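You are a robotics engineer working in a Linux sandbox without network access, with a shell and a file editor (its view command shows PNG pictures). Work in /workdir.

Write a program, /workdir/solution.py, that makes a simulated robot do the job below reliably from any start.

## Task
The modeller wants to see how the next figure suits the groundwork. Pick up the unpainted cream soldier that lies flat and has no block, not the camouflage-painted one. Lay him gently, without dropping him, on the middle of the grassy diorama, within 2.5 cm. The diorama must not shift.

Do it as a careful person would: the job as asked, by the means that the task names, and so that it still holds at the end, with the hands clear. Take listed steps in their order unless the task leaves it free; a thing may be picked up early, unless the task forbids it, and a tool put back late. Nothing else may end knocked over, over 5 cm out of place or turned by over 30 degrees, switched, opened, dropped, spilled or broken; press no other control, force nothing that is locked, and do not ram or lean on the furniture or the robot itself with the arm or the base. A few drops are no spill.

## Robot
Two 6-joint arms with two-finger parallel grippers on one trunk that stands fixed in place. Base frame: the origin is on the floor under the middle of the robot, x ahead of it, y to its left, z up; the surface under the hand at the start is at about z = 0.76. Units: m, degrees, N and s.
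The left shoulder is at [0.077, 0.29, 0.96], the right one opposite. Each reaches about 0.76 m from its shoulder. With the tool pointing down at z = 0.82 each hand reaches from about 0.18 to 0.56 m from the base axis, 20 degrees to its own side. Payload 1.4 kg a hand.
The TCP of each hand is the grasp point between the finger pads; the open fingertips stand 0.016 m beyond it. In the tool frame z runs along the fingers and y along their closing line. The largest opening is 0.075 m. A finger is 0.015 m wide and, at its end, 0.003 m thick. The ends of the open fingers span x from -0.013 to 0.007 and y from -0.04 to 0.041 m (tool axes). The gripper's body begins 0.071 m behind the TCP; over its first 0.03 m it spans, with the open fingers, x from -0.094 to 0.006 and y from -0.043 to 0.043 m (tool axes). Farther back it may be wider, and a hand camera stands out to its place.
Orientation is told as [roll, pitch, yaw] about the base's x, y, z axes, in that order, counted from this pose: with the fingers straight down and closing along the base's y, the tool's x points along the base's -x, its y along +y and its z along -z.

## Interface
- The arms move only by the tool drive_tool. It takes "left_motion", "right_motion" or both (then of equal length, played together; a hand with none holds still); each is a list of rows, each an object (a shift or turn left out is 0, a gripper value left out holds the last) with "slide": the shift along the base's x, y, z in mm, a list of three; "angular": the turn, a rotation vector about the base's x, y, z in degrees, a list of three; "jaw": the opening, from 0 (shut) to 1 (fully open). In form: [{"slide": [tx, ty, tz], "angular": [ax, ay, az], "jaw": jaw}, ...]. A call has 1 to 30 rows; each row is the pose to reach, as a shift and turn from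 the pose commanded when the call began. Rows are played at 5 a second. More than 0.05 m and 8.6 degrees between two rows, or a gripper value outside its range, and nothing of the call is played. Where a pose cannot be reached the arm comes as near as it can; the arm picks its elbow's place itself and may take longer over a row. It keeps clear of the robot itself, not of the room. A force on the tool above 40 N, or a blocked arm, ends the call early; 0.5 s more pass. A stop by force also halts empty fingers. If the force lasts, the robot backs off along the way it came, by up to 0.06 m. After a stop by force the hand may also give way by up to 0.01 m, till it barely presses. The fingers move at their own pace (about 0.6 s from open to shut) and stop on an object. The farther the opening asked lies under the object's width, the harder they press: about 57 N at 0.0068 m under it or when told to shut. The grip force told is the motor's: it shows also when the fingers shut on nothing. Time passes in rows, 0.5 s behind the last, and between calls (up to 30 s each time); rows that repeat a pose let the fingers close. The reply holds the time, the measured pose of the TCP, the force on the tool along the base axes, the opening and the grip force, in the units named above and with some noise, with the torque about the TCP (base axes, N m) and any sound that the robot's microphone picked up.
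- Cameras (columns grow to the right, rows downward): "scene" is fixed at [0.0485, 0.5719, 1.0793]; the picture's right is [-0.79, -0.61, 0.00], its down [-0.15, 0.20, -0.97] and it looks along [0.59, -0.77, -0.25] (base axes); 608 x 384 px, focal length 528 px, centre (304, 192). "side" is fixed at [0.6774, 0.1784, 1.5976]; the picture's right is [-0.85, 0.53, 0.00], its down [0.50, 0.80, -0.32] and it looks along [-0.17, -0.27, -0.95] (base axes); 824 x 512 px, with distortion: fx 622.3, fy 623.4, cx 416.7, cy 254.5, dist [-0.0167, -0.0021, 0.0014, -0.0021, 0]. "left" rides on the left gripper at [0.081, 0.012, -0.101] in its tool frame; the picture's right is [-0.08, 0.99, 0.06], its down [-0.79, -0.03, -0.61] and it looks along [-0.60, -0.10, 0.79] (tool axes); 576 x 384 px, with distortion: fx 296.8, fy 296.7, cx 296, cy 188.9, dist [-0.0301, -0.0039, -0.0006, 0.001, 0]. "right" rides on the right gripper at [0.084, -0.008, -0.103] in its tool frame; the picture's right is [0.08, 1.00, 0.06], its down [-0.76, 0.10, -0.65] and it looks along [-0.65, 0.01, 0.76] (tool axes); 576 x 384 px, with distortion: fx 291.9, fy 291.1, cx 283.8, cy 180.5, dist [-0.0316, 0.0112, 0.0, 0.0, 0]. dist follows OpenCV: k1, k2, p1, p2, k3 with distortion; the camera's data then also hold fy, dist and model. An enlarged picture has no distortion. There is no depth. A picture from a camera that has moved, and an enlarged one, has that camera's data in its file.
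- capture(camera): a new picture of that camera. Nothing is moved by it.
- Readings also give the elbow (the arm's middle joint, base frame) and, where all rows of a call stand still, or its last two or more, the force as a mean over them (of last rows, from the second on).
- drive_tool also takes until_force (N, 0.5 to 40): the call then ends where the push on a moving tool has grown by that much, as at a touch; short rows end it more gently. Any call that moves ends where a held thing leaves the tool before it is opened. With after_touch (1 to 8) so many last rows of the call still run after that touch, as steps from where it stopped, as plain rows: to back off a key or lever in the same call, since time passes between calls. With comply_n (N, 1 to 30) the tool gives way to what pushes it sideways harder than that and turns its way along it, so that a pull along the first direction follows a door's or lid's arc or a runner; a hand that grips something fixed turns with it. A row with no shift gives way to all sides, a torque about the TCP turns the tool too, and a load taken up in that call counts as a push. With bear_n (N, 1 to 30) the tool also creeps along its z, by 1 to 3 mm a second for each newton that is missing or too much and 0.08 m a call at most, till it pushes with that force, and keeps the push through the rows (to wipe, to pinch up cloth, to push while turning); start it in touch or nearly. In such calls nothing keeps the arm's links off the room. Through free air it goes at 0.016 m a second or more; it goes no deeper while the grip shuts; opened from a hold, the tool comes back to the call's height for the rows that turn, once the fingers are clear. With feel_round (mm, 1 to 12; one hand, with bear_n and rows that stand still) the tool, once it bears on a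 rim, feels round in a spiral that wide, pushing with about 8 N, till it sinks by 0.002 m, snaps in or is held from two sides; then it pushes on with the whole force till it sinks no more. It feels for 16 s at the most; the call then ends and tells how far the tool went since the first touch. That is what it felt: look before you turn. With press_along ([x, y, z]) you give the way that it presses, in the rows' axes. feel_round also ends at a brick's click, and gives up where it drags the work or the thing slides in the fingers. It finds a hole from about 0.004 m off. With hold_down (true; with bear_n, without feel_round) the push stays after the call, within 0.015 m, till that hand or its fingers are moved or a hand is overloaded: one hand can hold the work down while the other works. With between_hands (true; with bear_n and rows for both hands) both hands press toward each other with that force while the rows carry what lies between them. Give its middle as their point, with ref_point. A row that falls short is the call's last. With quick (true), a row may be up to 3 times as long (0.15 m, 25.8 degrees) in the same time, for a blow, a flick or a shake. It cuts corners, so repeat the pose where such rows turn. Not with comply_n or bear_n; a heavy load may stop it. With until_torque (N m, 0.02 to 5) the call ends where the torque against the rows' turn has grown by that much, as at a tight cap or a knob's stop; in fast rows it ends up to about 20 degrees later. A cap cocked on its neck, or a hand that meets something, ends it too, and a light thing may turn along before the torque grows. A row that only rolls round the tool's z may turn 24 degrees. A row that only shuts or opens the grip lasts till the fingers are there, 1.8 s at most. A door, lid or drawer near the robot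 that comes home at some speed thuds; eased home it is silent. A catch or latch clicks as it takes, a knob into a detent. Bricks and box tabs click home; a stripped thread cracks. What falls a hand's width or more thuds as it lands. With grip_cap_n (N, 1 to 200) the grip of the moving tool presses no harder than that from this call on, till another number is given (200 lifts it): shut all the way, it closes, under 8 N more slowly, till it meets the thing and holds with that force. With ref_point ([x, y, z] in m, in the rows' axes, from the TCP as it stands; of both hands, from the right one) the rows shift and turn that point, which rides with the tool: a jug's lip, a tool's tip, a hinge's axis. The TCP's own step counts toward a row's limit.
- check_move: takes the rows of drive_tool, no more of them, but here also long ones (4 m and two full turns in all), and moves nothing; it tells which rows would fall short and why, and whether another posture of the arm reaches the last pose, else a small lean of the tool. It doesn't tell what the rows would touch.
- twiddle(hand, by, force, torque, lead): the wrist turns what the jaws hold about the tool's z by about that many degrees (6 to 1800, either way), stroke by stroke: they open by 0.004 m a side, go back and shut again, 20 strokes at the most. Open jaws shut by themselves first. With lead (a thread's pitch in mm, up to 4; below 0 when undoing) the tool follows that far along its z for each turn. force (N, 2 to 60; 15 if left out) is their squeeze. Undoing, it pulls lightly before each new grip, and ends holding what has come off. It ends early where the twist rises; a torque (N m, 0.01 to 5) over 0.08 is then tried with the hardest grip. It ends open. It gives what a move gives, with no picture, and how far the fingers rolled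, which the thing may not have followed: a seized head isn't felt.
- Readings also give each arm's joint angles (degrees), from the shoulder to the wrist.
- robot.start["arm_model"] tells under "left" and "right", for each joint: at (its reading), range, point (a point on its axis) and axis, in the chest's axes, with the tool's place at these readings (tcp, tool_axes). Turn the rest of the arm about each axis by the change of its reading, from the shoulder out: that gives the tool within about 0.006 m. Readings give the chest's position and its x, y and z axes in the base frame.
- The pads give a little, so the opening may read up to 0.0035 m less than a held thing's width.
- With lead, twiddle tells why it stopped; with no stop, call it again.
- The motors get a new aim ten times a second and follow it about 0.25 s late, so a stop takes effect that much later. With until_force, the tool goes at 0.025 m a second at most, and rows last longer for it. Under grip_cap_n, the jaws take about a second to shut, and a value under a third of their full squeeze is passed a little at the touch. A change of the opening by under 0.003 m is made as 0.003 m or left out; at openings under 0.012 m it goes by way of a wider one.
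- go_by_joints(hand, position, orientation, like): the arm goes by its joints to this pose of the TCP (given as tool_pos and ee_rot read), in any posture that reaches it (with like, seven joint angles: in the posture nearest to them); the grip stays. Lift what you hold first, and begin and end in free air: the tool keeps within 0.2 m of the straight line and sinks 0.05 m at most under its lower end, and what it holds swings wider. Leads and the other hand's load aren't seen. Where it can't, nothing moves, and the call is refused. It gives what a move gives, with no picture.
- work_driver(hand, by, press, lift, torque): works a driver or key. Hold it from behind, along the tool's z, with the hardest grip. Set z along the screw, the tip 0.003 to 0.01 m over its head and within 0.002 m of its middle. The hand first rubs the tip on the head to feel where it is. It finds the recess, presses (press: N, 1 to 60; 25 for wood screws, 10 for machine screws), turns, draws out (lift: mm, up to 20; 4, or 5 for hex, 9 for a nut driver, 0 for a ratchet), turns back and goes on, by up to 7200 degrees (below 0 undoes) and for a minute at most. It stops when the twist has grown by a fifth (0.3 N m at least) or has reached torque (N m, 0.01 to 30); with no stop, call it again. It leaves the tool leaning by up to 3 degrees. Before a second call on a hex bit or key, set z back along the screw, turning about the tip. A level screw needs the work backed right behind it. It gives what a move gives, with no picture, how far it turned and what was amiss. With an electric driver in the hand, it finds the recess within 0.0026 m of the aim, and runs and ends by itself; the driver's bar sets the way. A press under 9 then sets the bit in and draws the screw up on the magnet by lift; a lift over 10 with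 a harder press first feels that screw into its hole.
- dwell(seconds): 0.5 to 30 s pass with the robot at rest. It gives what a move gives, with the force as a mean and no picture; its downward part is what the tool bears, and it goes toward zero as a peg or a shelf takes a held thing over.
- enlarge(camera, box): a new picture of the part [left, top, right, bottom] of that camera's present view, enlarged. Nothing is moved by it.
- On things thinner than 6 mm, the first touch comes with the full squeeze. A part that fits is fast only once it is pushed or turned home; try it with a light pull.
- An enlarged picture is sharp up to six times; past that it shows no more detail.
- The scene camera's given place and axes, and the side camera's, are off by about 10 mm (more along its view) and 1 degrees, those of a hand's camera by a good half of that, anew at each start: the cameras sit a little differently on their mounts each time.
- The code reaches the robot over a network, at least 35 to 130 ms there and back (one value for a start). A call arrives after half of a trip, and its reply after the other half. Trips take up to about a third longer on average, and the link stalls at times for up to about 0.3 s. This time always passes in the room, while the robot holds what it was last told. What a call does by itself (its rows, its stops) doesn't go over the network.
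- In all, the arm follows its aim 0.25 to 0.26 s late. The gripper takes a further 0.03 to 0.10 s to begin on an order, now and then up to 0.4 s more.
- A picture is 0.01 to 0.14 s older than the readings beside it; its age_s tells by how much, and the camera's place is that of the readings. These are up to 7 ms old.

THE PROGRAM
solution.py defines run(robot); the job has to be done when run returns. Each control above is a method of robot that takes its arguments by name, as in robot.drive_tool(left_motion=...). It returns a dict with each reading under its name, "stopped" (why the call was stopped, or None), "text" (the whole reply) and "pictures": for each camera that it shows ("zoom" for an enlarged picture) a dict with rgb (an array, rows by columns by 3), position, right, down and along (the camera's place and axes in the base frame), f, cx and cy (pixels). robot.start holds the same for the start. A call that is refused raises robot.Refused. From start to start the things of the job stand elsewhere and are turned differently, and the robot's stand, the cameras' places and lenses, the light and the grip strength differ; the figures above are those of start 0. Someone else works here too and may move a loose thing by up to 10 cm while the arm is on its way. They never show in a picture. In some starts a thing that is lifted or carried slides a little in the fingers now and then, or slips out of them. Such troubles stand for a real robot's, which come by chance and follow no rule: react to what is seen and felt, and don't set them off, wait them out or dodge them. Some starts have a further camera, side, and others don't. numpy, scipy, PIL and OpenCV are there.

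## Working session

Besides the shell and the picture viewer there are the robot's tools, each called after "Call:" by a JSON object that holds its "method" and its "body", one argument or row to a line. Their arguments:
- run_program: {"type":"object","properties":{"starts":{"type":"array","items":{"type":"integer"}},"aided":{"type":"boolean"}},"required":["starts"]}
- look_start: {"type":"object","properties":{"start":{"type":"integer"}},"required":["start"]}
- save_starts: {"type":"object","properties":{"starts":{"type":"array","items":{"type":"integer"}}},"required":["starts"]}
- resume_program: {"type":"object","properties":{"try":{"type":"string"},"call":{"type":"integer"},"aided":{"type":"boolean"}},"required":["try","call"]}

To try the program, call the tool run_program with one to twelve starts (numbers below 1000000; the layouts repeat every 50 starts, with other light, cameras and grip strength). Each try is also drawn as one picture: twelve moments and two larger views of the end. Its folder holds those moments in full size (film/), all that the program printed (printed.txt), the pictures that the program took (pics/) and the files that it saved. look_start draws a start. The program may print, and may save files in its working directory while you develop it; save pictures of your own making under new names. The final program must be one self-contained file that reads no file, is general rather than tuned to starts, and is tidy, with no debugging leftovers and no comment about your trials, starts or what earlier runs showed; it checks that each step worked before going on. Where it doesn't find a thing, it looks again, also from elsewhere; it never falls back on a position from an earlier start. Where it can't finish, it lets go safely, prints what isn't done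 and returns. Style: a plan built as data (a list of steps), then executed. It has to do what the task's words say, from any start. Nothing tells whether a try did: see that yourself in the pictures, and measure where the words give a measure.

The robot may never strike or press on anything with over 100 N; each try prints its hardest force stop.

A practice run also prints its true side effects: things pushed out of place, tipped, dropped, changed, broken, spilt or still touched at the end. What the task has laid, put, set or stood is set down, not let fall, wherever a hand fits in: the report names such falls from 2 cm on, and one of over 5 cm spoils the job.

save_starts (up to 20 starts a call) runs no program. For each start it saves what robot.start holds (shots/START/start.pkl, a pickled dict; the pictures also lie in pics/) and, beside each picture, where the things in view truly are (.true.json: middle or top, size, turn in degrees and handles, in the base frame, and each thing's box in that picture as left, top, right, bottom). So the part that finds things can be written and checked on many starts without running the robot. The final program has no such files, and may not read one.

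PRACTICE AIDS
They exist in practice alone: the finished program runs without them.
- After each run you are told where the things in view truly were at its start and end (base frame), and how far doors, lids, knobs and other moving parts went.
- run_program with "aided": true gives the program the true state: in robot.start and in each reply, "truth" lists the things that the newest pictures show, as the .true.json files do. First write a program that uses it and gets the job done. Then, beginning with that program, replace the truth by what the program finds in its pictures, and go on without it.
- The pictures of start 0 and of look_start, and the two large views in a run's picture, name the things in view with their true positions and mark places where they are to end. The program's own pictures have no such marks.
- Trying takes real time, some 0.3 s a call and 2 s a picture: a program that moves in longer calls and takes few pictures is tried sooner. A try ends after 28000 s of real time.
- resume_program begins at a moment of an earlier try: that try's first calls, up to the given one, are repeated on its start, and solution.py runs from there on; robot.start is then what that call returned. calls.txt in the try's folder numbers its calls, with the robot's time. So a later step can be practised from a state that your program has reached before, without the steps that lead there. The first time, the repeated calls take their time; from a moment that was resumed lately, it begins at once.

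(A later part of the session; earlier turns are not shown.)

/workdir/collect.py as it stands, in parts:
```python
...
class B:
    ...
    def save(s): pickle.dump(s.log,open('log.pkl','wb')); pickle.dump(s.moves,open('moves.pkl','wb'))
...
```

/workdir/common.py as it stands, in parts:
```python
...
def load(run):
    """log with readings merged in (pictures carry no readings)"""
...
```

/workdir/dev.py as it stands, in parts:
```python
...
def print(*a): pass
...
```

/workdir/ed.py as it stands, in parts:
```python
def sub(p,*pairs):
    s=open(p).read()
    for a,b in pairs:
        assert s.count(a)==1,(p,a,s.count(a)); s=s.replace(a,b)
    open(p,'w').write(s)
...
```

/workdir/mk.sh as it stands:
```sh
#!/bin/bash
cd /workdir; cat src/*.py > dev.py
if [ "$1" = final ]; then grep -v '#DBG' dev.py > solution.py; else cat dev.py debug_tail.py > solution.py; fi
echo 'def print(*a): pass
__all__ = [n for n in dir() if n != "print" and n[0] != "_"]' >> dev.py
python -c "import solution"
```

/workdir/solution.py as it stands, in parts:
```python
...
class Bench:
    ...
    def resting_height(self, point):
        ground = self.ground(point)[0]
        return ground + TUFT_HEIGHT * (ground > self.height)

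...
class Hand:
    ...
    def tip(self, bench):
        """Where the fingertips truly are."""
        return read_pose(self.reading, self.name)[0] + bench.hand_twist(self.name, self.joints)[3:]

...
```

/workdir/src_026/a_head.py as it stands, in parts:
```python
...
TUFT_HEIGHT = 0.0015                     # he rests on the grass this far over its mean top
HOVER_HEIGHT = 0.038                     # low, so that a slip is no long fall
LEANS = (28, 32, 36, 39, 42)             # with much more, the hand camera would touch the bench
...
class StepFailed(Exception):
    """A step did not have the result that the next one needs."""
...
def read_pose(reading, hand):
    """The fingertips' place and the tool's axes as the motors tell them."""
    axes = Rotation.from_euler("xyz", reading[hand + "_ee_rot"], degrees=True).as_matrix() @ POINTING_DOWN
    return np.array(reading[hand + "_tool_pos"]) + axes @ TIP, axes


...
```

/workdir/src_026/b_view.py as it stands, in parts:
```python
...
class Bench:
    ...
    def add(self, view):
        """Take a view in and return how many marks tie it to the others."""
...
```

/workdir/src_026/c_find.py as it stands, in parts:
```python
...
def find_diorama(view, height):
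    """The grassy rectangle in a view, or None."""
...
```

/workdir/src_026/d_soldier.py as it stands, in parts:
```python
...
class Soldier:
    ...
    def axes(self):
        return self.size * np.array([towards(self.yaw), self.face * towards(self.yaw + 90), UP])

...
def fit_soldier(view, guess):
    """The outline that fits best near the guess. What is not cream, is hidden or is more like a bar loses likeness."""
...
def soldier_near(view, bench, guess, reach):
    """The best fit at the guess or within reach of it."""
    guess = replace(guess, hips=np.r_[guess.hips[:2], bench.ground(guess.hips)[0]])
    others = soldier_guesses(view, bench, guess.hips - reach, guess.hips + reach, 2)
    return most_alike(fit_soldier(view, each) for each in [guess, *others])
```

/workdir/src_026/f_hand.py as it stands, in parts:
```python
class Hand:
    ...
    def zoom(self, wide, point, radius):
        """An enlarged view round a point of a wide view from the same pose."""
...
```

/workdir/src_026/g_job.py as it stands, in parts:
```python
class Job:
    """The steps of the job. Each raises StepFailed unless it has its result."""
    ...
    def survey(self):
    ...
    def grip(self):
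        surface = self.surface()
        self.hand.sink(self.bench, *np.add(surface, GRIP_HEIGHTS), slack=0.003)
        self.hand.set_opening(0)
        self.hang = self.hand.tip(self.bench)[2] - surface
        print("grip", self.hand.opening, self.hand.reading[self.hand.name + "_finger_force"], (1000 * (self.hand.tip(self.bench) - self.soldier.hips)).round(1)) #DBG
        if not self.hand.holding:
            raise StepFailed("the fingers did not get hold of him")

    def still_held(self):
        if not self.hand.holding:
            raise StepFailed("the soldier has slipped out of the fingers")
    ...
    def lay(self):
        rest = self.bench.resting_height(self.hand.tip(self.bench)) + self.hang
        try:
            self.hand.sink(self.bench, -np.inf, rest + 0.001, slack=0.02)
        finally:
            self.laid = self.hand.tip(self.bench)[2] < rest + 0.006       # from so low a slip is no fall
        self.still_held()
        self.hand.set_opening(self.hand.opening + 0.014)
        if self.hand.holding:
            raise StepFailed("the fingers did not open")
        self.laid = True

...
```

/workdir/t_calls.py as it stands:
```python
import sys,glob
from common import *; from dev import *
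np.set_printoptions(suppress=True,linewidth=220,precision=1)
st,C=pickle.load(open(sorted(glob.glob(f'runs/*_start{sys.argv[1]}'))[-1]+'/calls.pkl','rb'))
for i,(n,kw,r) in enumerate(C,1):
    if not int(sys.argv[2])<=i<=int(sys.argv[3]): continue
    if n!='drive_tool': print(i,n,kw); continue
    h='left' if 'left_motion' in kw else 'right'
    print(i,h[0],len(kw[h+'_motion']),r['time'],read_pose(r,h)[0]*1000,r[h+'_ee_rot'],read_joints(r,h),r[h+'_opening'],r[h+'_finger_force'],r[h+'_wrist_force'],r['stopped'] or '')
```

```bash
cd /workdir && cmp solution.py /tmp/final_026.py && echo same; grep -n -i "DBG\|truth\|open(\|pickle\|trial\|print(" solution.py; awk 'length>120' solution.py | wc -l; tail -32 solution.py
```

```text
same
958:        print(f"The soldier lies {off * 100:.1f} cm from the middle of the diorama.")
1007:            print(f"Could not yet {step.name}: {trouble}.")
1021:        print("Not done: " + "; ".join(names[at:]) + ".")
0
        Step("take the hand away", job.withdraw, "survey the result"),
        Step("survey the result", job.survey, "survey the result"),
        Step("find the diorama again", job.find_diorama, "survey the result"),
        Step("find the soldier again", job.find_soldier, "survey the result"),
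        Step("see him lie on the middle", job.check, "choose the hand and its way"),
    ]


def run(robot):
    job = Job(robot)
    plan = build_plan(job)
    names = [step.name for step in plan]

    def worked(step):
        try:
            step.action()
        except (StepFailed, robot.Refused) as trouble:
            print(f"Could not yet {step.name}: {trouble}.")
            return False
        return True

    at = setbacks = 0
    while at < len(plan) and setbacks < PATIENCE:
        if worked(plan[at]):
            at += 1
        else:
            for _ in range(3):
                if worked(Step("let go", job.let_go)):
                    break
            at, setbacks = names.index(plan[at].again_from), setbacks + 1
    if at < len(plan):
        print("Not done: " + "; ".join(names[at:]) + ".")
```

```bash
cd /workdir && sed -n 44,65p runs/029_start14849/calls.txt | cut -c1-200 | tr '\n' ';'; ls runs/029_start14849/film runs/029_start14849/pics | tr '\n' ' '; ./mk.sh
```

```text
44 97.9 s drive_tool;45 98.0 s enlarge;46 99.3 s drive_tool;47 100.2 s drive_tool;48 101.0 s drive_tool;49 101.8 s drive_tool;50 102.7 s drive_tool;51 103.6 s drive_tool;52 104.4 s drive_tool;53 105.3 s drive_tool;54 106.1 s drive_tool;55 106.9 s drive_tool;56 107.9 s drive_tool;57 110.5 s drive_tool;58 115.4 s drive_tool;59 117.4 s drive_tool;60 122.1 s drive_tool;61 124.0 s drive_tool;62 124.1 s enlarge;63 124.2 s enlarge;64 125.5 s enlarge;65 126.6 s enlarge;runs/029_start14849/film: 00_0s.png 01_15s.png 02_21s.png 03_32s.png 04_53s.png 05_65s.png 06_70s.png 07_82s.png 08_95s.png 09_106s.png 10_115s.png 11_127s.png  runs/029_start14849/pics: 000_left.json 000_left.png 000_right.json 000_right.png 000_scene.json 000_scene.png 000_side.json 000_side.png 004_zoom.json 004_zoom.png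 006_zoom.json 006_zoom.png 011_zoom.json 011_zoom.png 013_zoom.json 013_zoom.png 017_zoom.json 017_zoom.png 018_zoom.json 018_zoom.png 019_zoom.json 019_zoom.png 021_zoom.json 021_zoom.png 027_zoom.json 027_zoom.png 031_zoom.json 031_zoom.png 057_zoom.json 057_zoom.png 059_zoom.json 059_zoom.png 080_zoom.json 080_zoom.png 081_zoom.json 081_zoom.png 082_zoom.json 082_zoom.png 083_zoom.json 083_zoom.png 
```

Call:
{"method": "run_program", "body": {
  "starts": [14849,14925,15000],
  "aided": true
}}

```text
start 14849: the program ran to its end; ended at 133 s after 71 calls; force stops 0; side effects: none; picture: runs/030_start14849/film.png
truly, at the start (base frame, m): unpainted figurine middle [0.582, -0.072, 0.773], turned -86.0 degrees; grassy diorama middle [0.516, 0.108, 0.776], turned 82.0 degrees; sand decal sheet middle [0.575, -0.167, 0.769], its own corners [[0.506, -0.114, 0.769], [0.509, -0.22, 0.769], [0.646, -0.217, 0.769], [0.644, -0.125, 0.769]], 100% lying open; green decal sheet middle [0.603, -0.178, 0.769], its own corners [[0.527, -0.116, 0.77], [0.53, -0.242, 0.77], [0.679, -0.238, 0.769], [0.676, -0.112, 0.769]], 100% lying open; red round paint brush middle [0.534, 0.32, 0.768], turned 2.0 degrees; decal water dish middle [0.535, -0.374, 0.778], turned -119.0 degrees; blue mop dusting brush middle [0.534, 0.345, 0.769], turned 2.0 degrees; blue paper towel middle [0.589, -0.029, 0.768], its own corners [[0.457, 0.243, 0.768], [0.472, -0.308, 0.768], [0.704, -0.302, 0.768], [0.717, 0.251, 0.768]], 100% lying open; black flat pigment brush middle [0.533, 0.37, 0.768], turned 1.0 degrees; camouflaged figurine middle [0.669, -0.091, 0.8], turned -128.0 degrees; yellow liner brush middle [0.53, 0.432, 0.767], turned -10.0 degrees; green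 craft mat middle [0.666, 0.0, 0.766], turned -88.0 degrees; water warmer switch middle [0.488, -0.487, 0.787], turned to -7.0 degrees (shut -7.0, open 7.0); tank crew box lid middle [0.747, -0.128, 0.872], turned to -0.0 degrees (shut 0.0, open 170.0); mixing cup middle [0.646, -0.403, 0.783], turned -122.0 degrees; dark earth jar lid middle [0.741, 0.047, 0.805], turned -81.0 degrees
truly, at the end (base frame, m): unpainted figurine middle [0.517, 0.108, 0.787], turned -50.0 degrees; grassy diorama middle [0.516, 0.108, 0.776], turned 82.0 degrees; sand decal sheet middle [0.575, -0.167, 0.769], its own corners [[0.506, -0.114, 0.769], [0.509, -0.22, 0.769], [0.646, -0.217, 0.769], [0.644, -0.125, 0.769]], 100% lying open; green decal sheet middle [0.603, -0.178, 0.769], its own corners [[0.527, -0.116, 0.77], [0.53, -0.242, 0.77], [0.679, -0.238, 0.769], [0.676, -0.112, 0.769]], 100% lying open; blue paper towel middle [0.589, -0.029, 0.768], its own corners [[0.457, 0.243, 0.768], [0.472, -0.308, 0.768], [0.704, -0.302, 0.768], [0.717, 0.251, 0.768]], 100% lying open; red round paint brush middle [0.534, 0.32, 0.768], turned 2.0 degrees; camouflaged figurine middle [0.669, -0.091, 0.8], turned -128.0 degrees; blue mop dusting brush middle [0.534, 0.345, 0.769], turned 2.0 degrees; black flat pigment brush middle [0.533, 0.37, 0.768], turned 1.0 degrees; decal water dish middle [0.535, -0.374, 0.778], turned -119.0 degrees; tank crew box lid middle [0.747, -0.128, 0.872], turned to -0.0 degrees (shut 0.0, open 170.0); yellow liner brush middle [0.53, 0.432, 0.767], turned -10.0 degrees; green craft mat middle [0.666, 0.0, 0.766], turned -88.0 degrees
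truly, parts that move: water warmer switch turns from -7 (shut) to 7 (open) degrees: -7 at the start, -7 to -7 on the way, -7 at the end; tank crew box lid turns from 0 (shut) to 170 (open) degrees: -0 at the start, -0 to -0 on the way, -0 at the end
The soldier lies 0.2 cm from the middle of the diorama. cpu 27

start 14925: the program ran to its end; ended at 140 s after 65 calls; force stops 0; side effects: none; picture: runs/030_start14925/film.png
truly, at the start (base frame, m): unpainted figurine middle [0.574, -0.04, 0.766], turned -84.0 degrees; grassy diorama middle [0.537, 0.21, 0.769], turned 94.0 degrees; water warmer switch middle [0.492, -0.457, 0.78], turned to -7.0 degrees (shut -7.0, open 7.0); water warmer middle [0.543, -0.479, 0.768], turned -87.0 degrees; decal water dish middle [0.541, -0.359, 0.772], turned -44.0 degrees; square beech plinth middle [0.513, -0.641, 0.769], turned -132.0 degrees; red round paint brush middle [0.514, 0.351, 0.761], turned 4.0 degrees; blue mop dusting brush middle [0.512, 0.376, 0.763], turned 3.0 degrees; black flat pigment brush middle [0.511, 0.401, 0.761], turned 2.0 degrees; yellow liner brush middle [0.509, 0.425, 0.76], turned 3.0 degrees; sanding block middle [0.528, -0.735, 0.773], turned 3.0 degrees; mixing cup middle [0.635, -0.324, 0.776], turned -82.0 degrees; wooden stirrer middle [0.68, -0.346, 0.759], turned -75.0 degrees; blue paper towel middle [0.579, 0.004, 0.761], its own corners [[0.438, 0.272, 0.761], [0.471, -0.279, 0.761], [0.702, -0.265, 0.761], [0.698, 0.287, 0.761]], 100% lying open; spray button middle [0.602, -0.806, 0.885], slid to -0.0 (shut 0.0, open 0.003); primer spray can middle [0.602, -0.806, 0.817], turned -87.0 degrees
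truly, at the end (base frame, m): unpainted figurine middle [0.537, 0.23, 0.779], turned 75.0 degrees; grassy diorama middle [0.537, 0.21, 0.769], turned 94.0 degrees; sand decal sheet middle [0.569, -0.134, 0.762], its own corners [[0.499, -0.083, 0.762], [0.506, -0.19, 0.762], [0.642, -0.182, 0.762], [0.637, -0.09, 0.762]], 100% lying open; green decal sheet middle [0.597, -0.144, 0.762], its own corners [[0.519, -0.085, 0.763], [0.527, -0.211, 0.763], [0.676, -0.202, 0.763], [0.668, -0.076, 0.763]], 100% lying open; blue paper towel middle [0.579, 0.004, 0.761], its own corners [[0.438, 0.272, 0.761], [0.471, -0.279, 0.761], [0.702, -0.265, 0.761], [0.698, 0.287, 0.761]], 100% lying open; decal water dish middle [0.541, -0.359, 0.772], turned -44.0 degrees; camouflaged figurine middle [0.661, -0.056, 0.793], turned -126.0 degrees; red round paint brush middle [0.514, 0.351, 0.761], turned 4.0 degrees; blue mop dusting brush middle [0.512, 0.376, 0.763], turned 3.0 degrees; tank crew box lid middle [0.74, -0.09, 0.874], turned to -0.0 degrees (shut 0.0, open 170.0); black flat pigment brush middle [0.511, 0.401, 0.761], turned 2.0 degrees; yellow liner brush middle [0.509, 0.425, 0.76], turned 3.0 degrees; mixing cup middle [0.635, -0.324, 0.776], turned -82.0 degrees
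truly, parts that move: water warmer switch turns from -7 (shut) to 7 (open) degrees: -7 at the start, -7 to -7 on the way, -7 at the end; spray button slides from 0 (shut) to 3 (open) mm: -0 at the start, -0 to -0 on the way, -0 at the end; tank crew box lid turns from 0 (shut) to 170 (open) degrees: -0 at the start, -0 to -0 on the way, -0 at the end
The soldier lies 1.0 cm from the middle of the diorama. cpu 28

start 15000: the program ran to its end; ended at 139 s after 68 calls; force stops 1, the hardest at 40 N; side effects: none; picture: runs/030_start15000/film.png
truly, at the start (base frame, m): unpainted figurine middle [0.657, -0.081, 0.768], turned -93.0 degrees; grassy diorama middle [0.616, 0.11, 0.771], turned 86.0 degrees; decal water dish middle [0.497, -0.368, 0.773], turned -75.0 degrees; sand decal sheet middle [0.638, -0.173, 0.763], its own corners [[0.576, -0.112, 0.763], [0.566, -0.219, 0.763], [0.702, -0.232, 0.763], [0.711, -0.141, 0.763]], 100% lying open; green decal sheet middle [0.664, -0.188, 0.764], its own corners [[0.596, -0.117, 0.765], [0.584, -0.242, 0.765], [0.732, -0.257, 0.764], [0.745, -0.132, 0.764]], 100% lying open; blue paper towel middle [0.669, -0.039, 0.763], its own corners [[0.572, 0.248, 0.763], [0.518, -0.301, 0.763], [0.748, -0.324, 0.763], [0.831, 0.222, 0.763]], 100% lying open; red round paint brush middle [0.659, 0.314, 0.762], turned -5.0 degrees; camouflaged figurine middle [0.74, -0.11, 0.794], turned -135.0 degrees; blue mop dusting brush middle [0.661, 0.339, 0.764], turned -6.0 degrees; black flat pigment brush middle [0.663, 0.364, 0.763], turned -7.0 degrees; water warmer switch middle [0.511, -0.48, 0.782], turned to -7.0 degrees (shut -7.0, open 7.0); mixing cup middle [0.63, -0.419, 0.778], turned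 -67.0 degrees; yellow liner brush middle [0.666, 0.389, 0.762], turned -6.0 degrees; green craft mat middle [0.749, -0.02, 0.761], turned -96.0 degrees; tank crew box lid middle [0.813, -0.157, 0.872], turned to -0.0 degrees (shut 0.0, open 170.0)
truly, at the end (base frame, m): unpainted figurine middle [0.601, 0.096, 0.781], turned -58.0 degrees; grassy diorama middle [0.616, 0.11, 0.771], turned 86.0 degrees; decal water dish middle [0.497, -0.368, 0.773], turned -75.0 degrees; sand decal sheet middle [0.638, -0.173, 0.763], its own corners [[0.576, -0.112, 0.763], [0.566, -0.219, 0.763], [0.702, -0.232, 0.763], [0.711, -0.141, 0.763]], 100% lying open; green decal sheet middle [0.664, -0.188, 0.764], its own corners [[0.596, -0.117, 0.765], [0.584, -0.242, 0.765], [0.732, -0.257, 0.764], [0.745, -0.132, 0.764]], 100% lying open; blue paper towel middle [0.669, -0.039, 0.763], its own corners [[0.572, 0.248, 0.763], [0.518, -0.301, 0.763], [0.748, -0.324, 0.763], [0.831, 0.222, 0.763]], 100% lying open
truly, parts that move: water warmer switch turns from -7 (shut) to 7 (open) degrees: -7 at the start, -7 to -7 on the way, -7 at the end; tank crew box lid turns from 0 (shut) to 170 (open) degrees: -0 at the start, -0 to -0 on the way, -0 at the end
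Could not yet take the hand away: stopped in row 3 (right hand): the force on the tool passed its limit at 40 
The soldier lies 2.0 cm from the middle of the diorama. cpu 30
```

```bash
cd /workdir && cp /tmp/final_026.py solution.py; grep -v "^   ties\|pose short\|^   moved" runs/030_start14925/out.txt | cut -c1-200 | sed -n 10,60p; echo; python t_calls.py 15000 55 64
```

```text
-- choose the hand and its way
Route(hand='left', lean=39, grip_yaw=-3.536792874791625, spot=array([0., 0., 0.]), lay_yaw=-11.454465964473604)
-- look at him from close by
sight Soldier(hips=array([ 0.5748, -0.0376,  0.7571]), yaw=4.204374773876669, face=1, size=1.0215011765803883, likeness=0.8566842420426208) tip [ 0.5222 -0.007   0.8395]
Route(hand='left', lean=42, grip_yaw=-5.795625226123331, spot=array([0., 0., 0.]), lay_yaw=-11.082805634063906)
   hold 0.006 0.11709422374854828
-- bring the fingers over him
sight Soldier(hips=array([ 0.5746, -0.0375,  0.7568]), yaw=4.1121694206798445, face=1, size=1.0300372295419626, likeness=0.852907436672934) tip [ 0.5801 -0.0385  0.7978]
sight Soldier(hips=array([ 0.574 , -0.0369,  0.7567]), yaw=4.330819442757169, face=1, size=1.0350026885529535, likeness=0.8503935433191386) tip [ 0.5776 -0.0358  0.7932]
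-- bring the fingers down beside him
sink [28.5, 25.1, 20.4, 12.8, 11.6, 8.3, 6.4, 2.4, 2.3, 2.4, -0.1] elbow 57.9
flank 0.0207 [2.  3.1 6.3]
-- grip him
   TRUTH 37 unpainted figurine [0.574, -0.038, 0.766] -85.0 90 by [0.    0.002 0.   ]
sink [2.6, 2.6, -0.4] elbow 57.6
   TRUTH 38 unpainted figurine [0.571, -0.029, 0.775] -101.0 90 by [-0.003  0.009  0.009]
grip 0.0063 40.8 [2.2 3.3 4. ]
-- lift him
   TRUTH 39 unpainted figurine [0.569, -0.027, 0.799] -93.0 90 by [-0.002  0.002  0.024]
-- carry him over the diorama
   TRUTH 40 unpainted figurine [0.487, 0.225, 0.814] -24.0 103 by [-0.082  0.252  0.015]
-- bring him over the middle
   TRUTH 42 unpainted figurine [0.535, 0.217, 0.807] -110.0 90 by [ 0.048 -0.008 -0.007]
over [-1.4 -0.  -2.4] 0.0063
-- lay him down
   TRUTH 44 unpainted figurine [0.536, 0.216, 0.804] -112.0 89 by [ 0.001 -0.001 -0.003]
   TRUTH 45 unpainted figurine [0.536, 0.216, 0.799] -112.0 89 by [ 0.     0.    -0.005]
   TRUTH 46 unpainted figurine [0.536, 0.216, 0.797] -112.0 89 by [ 0.     0.    -0.002]
   TRUTH 47 unpainted figurine [0.535, 0.216, 0.796] -112.0 89 by [-0.001  0.    -0.001]
   TRUTH 49 unpainted figurine [0.535, 0.216, 0.794] -112.0 89 by [ 0.     0.    -0.002]
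   TRUTH 52 unpainted figurine [0.535, 0.216, 0.793] -112.0 89 by [ 0.     0.    -0.001]
   TRUTH 54 unpainted figurine [0.536, 0.216, 0.792] -112.0 89 by [ 0.001  0.    -0.001]
   TRUTH 55 unpainted figurine [0.536, 0.216, 0.791] -112.0 89 by [ 0.     0.    -0.001]
sink [16.1, 12.5, 7.6, 5.4, 4.3, 4.3, 3.0, 2.8, 2.8, 1.7, 1.7, 0.4, -0.6] elbow 112.4
   TRUTH 56 unpainted figurine [0.536, 0.224, 0.787] 71.0 91 by [ 0.     0.008 -0.004]
-- take the hand away
   TRUTH 57 unpainted figurine [0.537, 0.23, 0.779] 75.0 89 by [ 0.001  0.006 -0.008]
-- survey the result
survey ties 123
-- find the diorama again
diorama left Diorama(middle=array([0.5402, 0.2079, 0.7712]), yaw=92.93010864134366, size=array([0.2473, 0.1736])) [ 1.    0.68 -0.68]
-- find the soldier again
guess left Soldier(hips=array([0.5394, 0.2108, 0.7755]), yaw=4.330819442757169, face=1, size=1.0350026885529535, likeness=0.8503935433191386) 0.7900919143700313
-- see him lie on the middle
The soldier lies 1.0 cm from the middle of the diorama.

55 r 1 114.4 [606.7 112.8 791.3] [-5.0, -48.5, 44.0] [37.4 74.4 37.1 19.7 90.1 -4.4] 0.0123 15.4 [-2.7, -2.1, 1.9] 
56 r 1 115.2 [606.7 112.8 791.2] [-5.0, -48.5, 44.0] [37.4 74.4 37.1 19.7 90.1 -4.4] 0.0123 15.3 [-5.4, -4.8, 0.9] 
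57 r 1 116.1 [606.6 112.7 790.3] [-5.0, -48.4, 44.0] [37.4 74.5 37.1 19.7 90.1 -4.4] 0.0123 15.5 [-4.9, -5.1, 1.1] 
58 r 6 118.1 [607.4 113.4 789.5] [-5.1, -48.8, 44.0] [37.4 74.5 37.6 18.9 90.1 -4.3] 0.0264 0.1 [2.2, 2.0, 1.0] 
59 r 9 119.2 [608.1 112.9 788.4] [-5.1, -49.3, 44.0] [37.3 74.1 39.1 17.3 90.  -4.4] 0.0264 0.1 [4.3, 4.1, -0.8] stopped in row 3 (right hand): the force on the tool passed its limit at 40 N (the readings are from after the stop); the commanded pose is now the measured one
60 r 9 121.7 [603.8 107.9 849.7] [-4.9, -48.5, 44.0] [37.1 69.1 34.5 27.7 89.8 -4.5] 0.0264 0.1 [-1.0, -1.2, -2.9] 
61 r 23 126.9 [ 351.3 -127.4 1042.8] [-0.5, -17.1, 4.6] [31.5 12.1 72.1 80.7 98.2 25.9] 0.0264 0.1 [-1.2, -1.5, -3.0] 
62 r 6 129.1 [ 351.4 -127.7 1042.8] [-0.5, -17.1, 4.3] [31.4 12.1 72.1 80.7 98.1 26.1] 0.0747 0.1 [-0.4, 0.5, -0.7] 
63 l 20 133.8 [ 315.8  197.7 1065.4] [-0.4, -16.4, 3.1] [22.  -0.1 80.1 84.9 96.5 24.2] 0.0747 0.1 [-2.4, 1.8, -2.9] 
64 r 6 135.7 [ 352.1 -128.4 1040.5] [-0.5, -17.3, 4.7] [31.3 11.8 73.1 79.8 98.1 25.6] 0.0747 0.1 [2.9, 2.2, 2.3] 
```

```bash
cd /workdir && cat > t_rel.py <<'E'
import sys,glob
from common import *; from dev import *
out=[]
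for d in sorted(sum([glob.glob(f'runs/{a}_*') for a in sys.argv[1:]],[])):
    try: st,C=pickle.load(open(d+'/calls.pkl','rb'))
    except Exception: continue
    D=[(kw,r) for n,kw,r in C if n=='drive_tool']
    def tr(r,name):
        for t in r.get('truth',[]):
            if name in t['name']: return np.array(t['centre'])
    for i,(kw,r) in enumerate(D):
        h='left' if 'left_motion' in kw else 'right'; rows=kw[h+'_motion']; p=D[i-1][1]
        if i>5 and rows[0].get('jaw',0)>0.1 and p[h+'_opening']>0.003 and p[h+'_finger_force']>5:
            j=i-1
            while len(list(D[j][0].values())[0])==1: j-=1
            if j==i-1: continue
            a=D[j][1]; e=D[min(i+2,len(D)-1)][1]
            try:
                gap=tr(a,'unpainted')[2]-(read_pose(a,h)[0][2]-read_pose(p,h)[0][2])-tr(e,'unpainted')[2]
                fall=tr(p,'unpainted')[2]-tr(e,'unpainted')[2]
                sh=np.linalg.norm((tr(e,'diorama')-tr(a,'diorama'))[:2])
            except TypeError: continue
            out.append((gap*1000,fall*1000,sh*1000,p[h+'_opening']*1000,1000*(read_pose(r,h)[0][2]-read_pose(p,h)[0][2]),d[5:8]+'_'+d[14:]))
for k,o in enumerate(sorted(out)): print('gap%5.1f fall%3.0f sh%3.1f w%4.1f dz%4.1f %-9s'%o,end='| ' if k%3<2 else '\n')
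E
python t_rel.py 019 020 021 022 023 025 030
```

```text
gap -1.0 fall -1 sh0.0 w12.6 dz 0.2 022_450  | gap -0.9 fall  0 sh1.0 w13.2 dz-1.1 022_466  | gap -0.9 fall  0 sh0.0 w 9.9 dz-1.2 025_513  
gap -0.8 fall  0 sh1.4 w11.1 dz-0.3 023_474  | gap -0.6 fall  0 sh0.0 w12.5 dz-0.7 019_418  | gap -0.5 fall  0 sh0.0 w11.5 dz-1.0 023_406  
gap -0.4 fall  0 sh1.0 w12.6 dz 0.1 022_500  | gap -0.3 fall  1 sh0.0 w13.4 dz 0.2 022_458  | gap -0.2 fall  0 sh0.0 w 9.5 dz-1.8 025_8113 
gap  0.1 fall  0 sh0.0 w13.7 dz-0.6 019_408  | gap  0.2 fall  1 sh1.4 w13.3 dz-0.5 025_529  | gap  0.3 fall  0 sh0.0 w12.4 dz-0.4 025_532  
gap  0.4 fall  1 sh0.0 w13.3 dz-0.5 022_463  | gap  0.5 fall  1 sh0.0 w13.5 dz 0.5 022_470  | gap  0.8 fall  0 sh0.0 w12.6 dz 0.6 030_14849
gap  0.8 fall  1 sh0.0 w12.5 dz 0.5 022_478  | gap  1.1 fall  2 sh2.0 w12.3 dz-1.1 022_492  | gap  1.2 fall  1 sh0.0 w11.8 dz 0.1 025_531  
gap  1.2 fall  2 sh0.0 w 9.3 dz-0.5 025_513  | gap  1.2 fall  1 sh1.0 w13.3 dz-0.8 023_487  | gap  1.3 fall  1 sh0.0 w14.4 dz 0.0 022_453  
gap  1.3 fall  1 sh0.0 w11.4 dz-0.3 025_535  | gap  1.6 fall  2 sh0.0 w 8.5 dz 0.6 022_460  | gap  1.7 fall  2 sh1.0 w11.8 dz-2.1 019_402  
gap  1.8 fall  2 sh0.0 w11.8 dz-0.2 025_8921 | gap  1.9 fall  2 sh0.0 w11.8 dz-0.2 023_404  | gap  1.9 fall  2 sh0.0 w12.3 dz-0.8 030_15000
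gap  2.2 fall  2 sh0.0 w12.9 dz 0.6 022_463  | gap  2.6 fall  6 sh1.0 w 9.5 dz-2.9 025_550  | gap  3.2 fall  3 sh0.0 w12.4 dz 0.6 022_464  
gap  3.3 fall  3 sh0.0 w12.9 dz-1.5 023_422  | gap  3.7 fall  4 sh1.0 w 9.6 dz-2.4 022_483  | gap  6.0 fall  7 sh0.0 w 9.9 dz-5.1 023_481  
gap  9.2 fall  9 sh0.0 w 5.8 dz-0.6 025_550  | gap 11.3 fall 12 sh0.0 w 6.3 dz-0.6 030_14925| 
```

```bash
cd /workdir && grep -l "force on the tool passed" runs/*/printed.txt runs/*/out.txt 2>/dev/null | xargs -n1 dirname | sort -u | while read d; do echo $d $(cat $d/printed.txt | grep -h "force on the tool" | cut -c14-70 | head -2); done; python - <<'E'
from common import *; from dev import *
st,C=pickle.load(open('runs/030_start14925/calls.pkl','rb'))
Z=[r for n,kw,r in C if n=='enlarge']
im=Z[-1]['pictures']['zoom']['rgb']; print(im.shape)
h,w=im.shape[:2]
from PIL import Image
a=Image.fromarray(im[h//2-110:h//2+110,w//2-130:w//2+130]).resize((416,352))
b=Image.open('runs/029_start14849/film/09_106s.png'); print(b.size)
o=Image.new('RGB',(416+b.size[0],max(352,b.size[1]))); o.paste(a,(0,0)); o.paste(b,(416,0)); o.save('v/flip_14925.png')
E
```

```text
runs/007_start102
runs/009_start200 pped stopped in row 1 (right hand): the force on the tool pped stopped in row 1 (left hand): the force on the tool
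runs/009_start213 pped stopped in row 1 (left hand): the force on the tool
runs/009_start220 pped stopped in row 1 (right hand): the force on the tool
runs/010_start200 grip him at the hips: stopped in row 1 (left hand): the
runs/020_start420 in row 1 (right hand): the force on the tool passed its
runs/021_start408 in row 1 (right hand): the force on the tool passed its
runs/029_start14849 lay him down: stopped in row 1 (right hand): the force o
runs/030_start15000 take the hand away: stopped in row 3 (right hand): the f
(384, 576, 3)
(640, 400)
```

View /workdir/v/flip_14925.png

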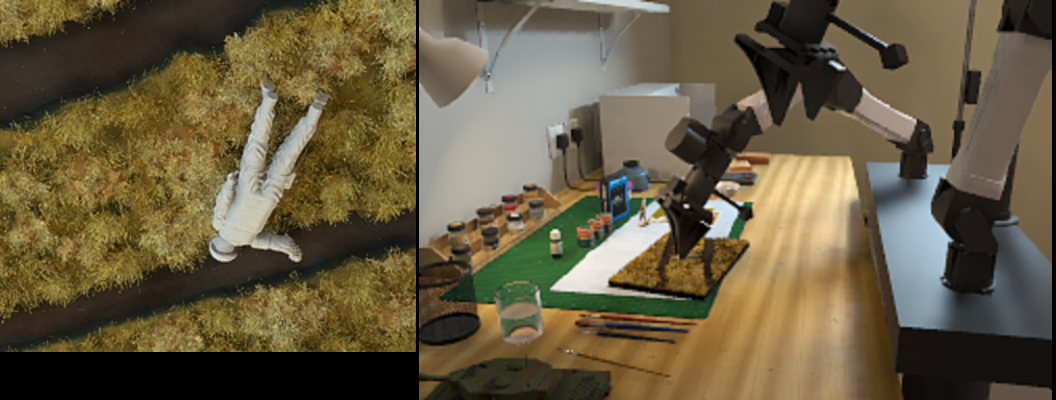

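```bash
cd /workdir && cat > t_replay.py <<'E'
import sys,glob
from common import *; import dev; from dev import *
np.set_printoptions(suppress=True,precision=4,linewidth=200)
def final(d):
    st,C=pickle.load(open(d+'/calls.pkl','rb'))
    offs={l.split()[1]:np.array(l.split('[')[1].strip(']\n').split(),float) for l in open(d+'/out.txt') if l.startswith('offset') and '[' in l}
    k=max(i for i,c in enumerate(C) if c[0]=='drive_tool')
    class R:
        start=st; i=k
        def enlarge(s,**kw): s.i+=1; return C[s.i][2]
    job=Job(R())
    for h in job.hands.values():
        h.reading=C[k][2]; h.camera_offset=offs[h.name]; h.move_to=lambda *a:None
    job.survey(); job.find_diorama()
    T={t['name']:np.array(t['centre']) for t in C[k][2].get('truth',[])+C[-1][2].get('truth',[])}
    wide=[w for w in job.overviews if w.hand==C[k+4][1]['camera']][0]
    close=job.hands[wide.hand].zoom(wide,job.bench.diorama.middle,0.12)
    s=soldier_near(close,job.bench,Soldier(job.bench.diorama.middle,0,1),0.1); job.bench.add(close); s=fit_soldier(close,s)
    est=(s.middle-job.bench.diorama.middle); tru=T['unpainted figurine']-T['grassy diorama']
    e=(tru-est)*1000
    print(d[5:8],d[14:],'face',s.face,'yaw %.0f like %.2f'%(s.yaw,s.likeness),'true-est along %.1f across %.1f'%(e@s.axes[0],e@s.axes[1]),'xy',e[:2].round(1))
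for d in sorted(sum([glob.glob(f'runs/{a}_*') for a in sys.argv[1:]],[])):
    try: final(d)
    except Exception as e: print(d,'ERR',repr(e)[:80])
E
python t_replay.py 030 025 022
```

```text
022 450 face 1 yaw 30 like 0.84 true-est along -2.1 across -0.7 xy [-1.5 -1.6]
022 453 face 1 yaw 0 like 0.87 true-est along 1.4 across -1.8 xy [ 1.4 -1.7]
022 458 face 1 yaw 38 like 0.87 true-est along 3.2 across 1.5 xy [1.6 3.2]
022 460 face 1 yaw 37 like 0.86 true-est along -0.3 across -0.2 xy [-0.2 -0.4]
022 463 face 1 yaw -23 like 0.85 true-est along -0.4 across -2.8 xy [-1.5 -2.5]
022 464 face 1 yaw 37 like 0.83 true-est along 1.7 across -0.2 xy [1.7 0.9]
022 466 face 1 yaw 32 like 0.80 true-est along 0.5 across -0.7 xy [ 0.7 -0.3]
022 470 face 1 yaw 40 like 0.87 true-est along 1.3 across -2.5 xy [ 2.6 -1.1]
022 478 face 1 yaw 38 like 0.86 true-est along -0.2 across -1.2 xy [ 0.6 -1.1]
022 483 face 1 yaw 36 like 0.82 true-est along 3.5 across 1.3 xy [2.2 3.3]
022 492 face 1 yaw 39 like 0.83 true-est along 3.8 across 0.3 xy [2.8 2.6]
022 500 face 1 yaw 32 like 0.86 true-est along -2.0 across -0.7 xy [-1.3 -1.7]
025 513 face 1 yaw -21 like 0.86 true-est along -1.1 across -2.5 xy [-2. -2.]
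025 529 face 1 yaw 48 like 0.81 true-est along 0.2 across -0.8 xy [ 0.7 -0.4]
025 531 face 1 yaw 50 like 0.79 true-est along 0.6 across -0.8 xy [ 1.  -0.1]
025 532 face 1 yaw -18 like 0.87 true-est along -1.6 across -1.2 xy [-2.  -0.7]
025 535 face 1 yaw 42 like 0.81 true-est along -0.4 across 1.3 xy [-1.2  0.8]
025 550 face -1 yaw -16 like 0.81 true-est along -0.2 across -2.0 xy [0.4 2.2]
025 8113 face 1 yaw -25 like 0.85 true-est along -2.4 across -2.7 xy [-3.4 -1.5]
025 8921 face 1 yaw 34 like 0.87 true-est along 0.0 across 1.0 xy [-0.5  0.8]
030 14849 face 1 yaw 40 like 0.89 true-est along -0.5 across -2.4 xy [ 1.1 -2.2]
030 14925 face -1 yaw -17 like 0.79 true-est along -1.7 across -4.2 xy [-0.5  4.8]
030 15000 face 1 yaw 30 like 0.83 true-est along -1.1 across -1.5 xy [-0.2 -1.9]
```

```bash
cd /workdir && python - <<'E'
from ed import *
sub('src/g_job.py',
('''            raise StepFailed("the fingers did not get hold of him")
''','''            raise StepFailed("the fingers did not get hold of him")
        if self.hand.opening < ON_HIS_SIDE:
            self.soldier = replace(self.soldier, face=-self.soldier.face)
'''),
('''        rest = self.bench.resting_height(self.hand.tip(self.bench)) + self.hang
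''','''        rest = self.bench.resting_height(self.hand.tip(self.bench)) + max(self.hang, FINGER_ROOM)
'''),
('rest + 0.001, slack=0.02','rest + 0.002, slack=0.02'))
sub('src/a_head.py',
('''HOVER_HEIGHT = 0.038 ''','''FINGER_ROOM = 0.0025                     # kept over the tufts, so that opening fingers do not push the diorama
ON_HIS_SIDE = 0.008                      # in a narrower grip he lies on his side, and rolls over when let go
HOVER_HEIGHT = 0.038 '''))
E
./mk.sh final; diff solution.py /tmp/final_026.py; cp solution.py /tmp/final_031.py; cp -r src src_031
```

```text
39,40d38
< FINGER_ROOM = 0.0025                     # kept over the tufts, so that opening fingers do not push the diorama
< ON_HIS_SIDE = 0.008                      # in a narrower grip he lies on his side, and rolls over when let go
896,897d893
<         if self.hand.opening < ON_HIS_SIDE:
<             self.soldier = replace(self.soldier, face=-self.soldier.face)
938c934
<         rest = self.bench.resting_height(self.hand.tip(self.bench)) + max(self.hang, FINGER_ROOM)
---
>         rest = self.bench.resting_height(self.hand.tip(self.bench)) + self.hang
940c936
<             self.hand.sink(self.bench, -np.inf, rest + 0.002, slack=0.02)
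---
>             self.hand.sink(self.bench, -np.inf, rest + 0.001, slack=0.02)
```

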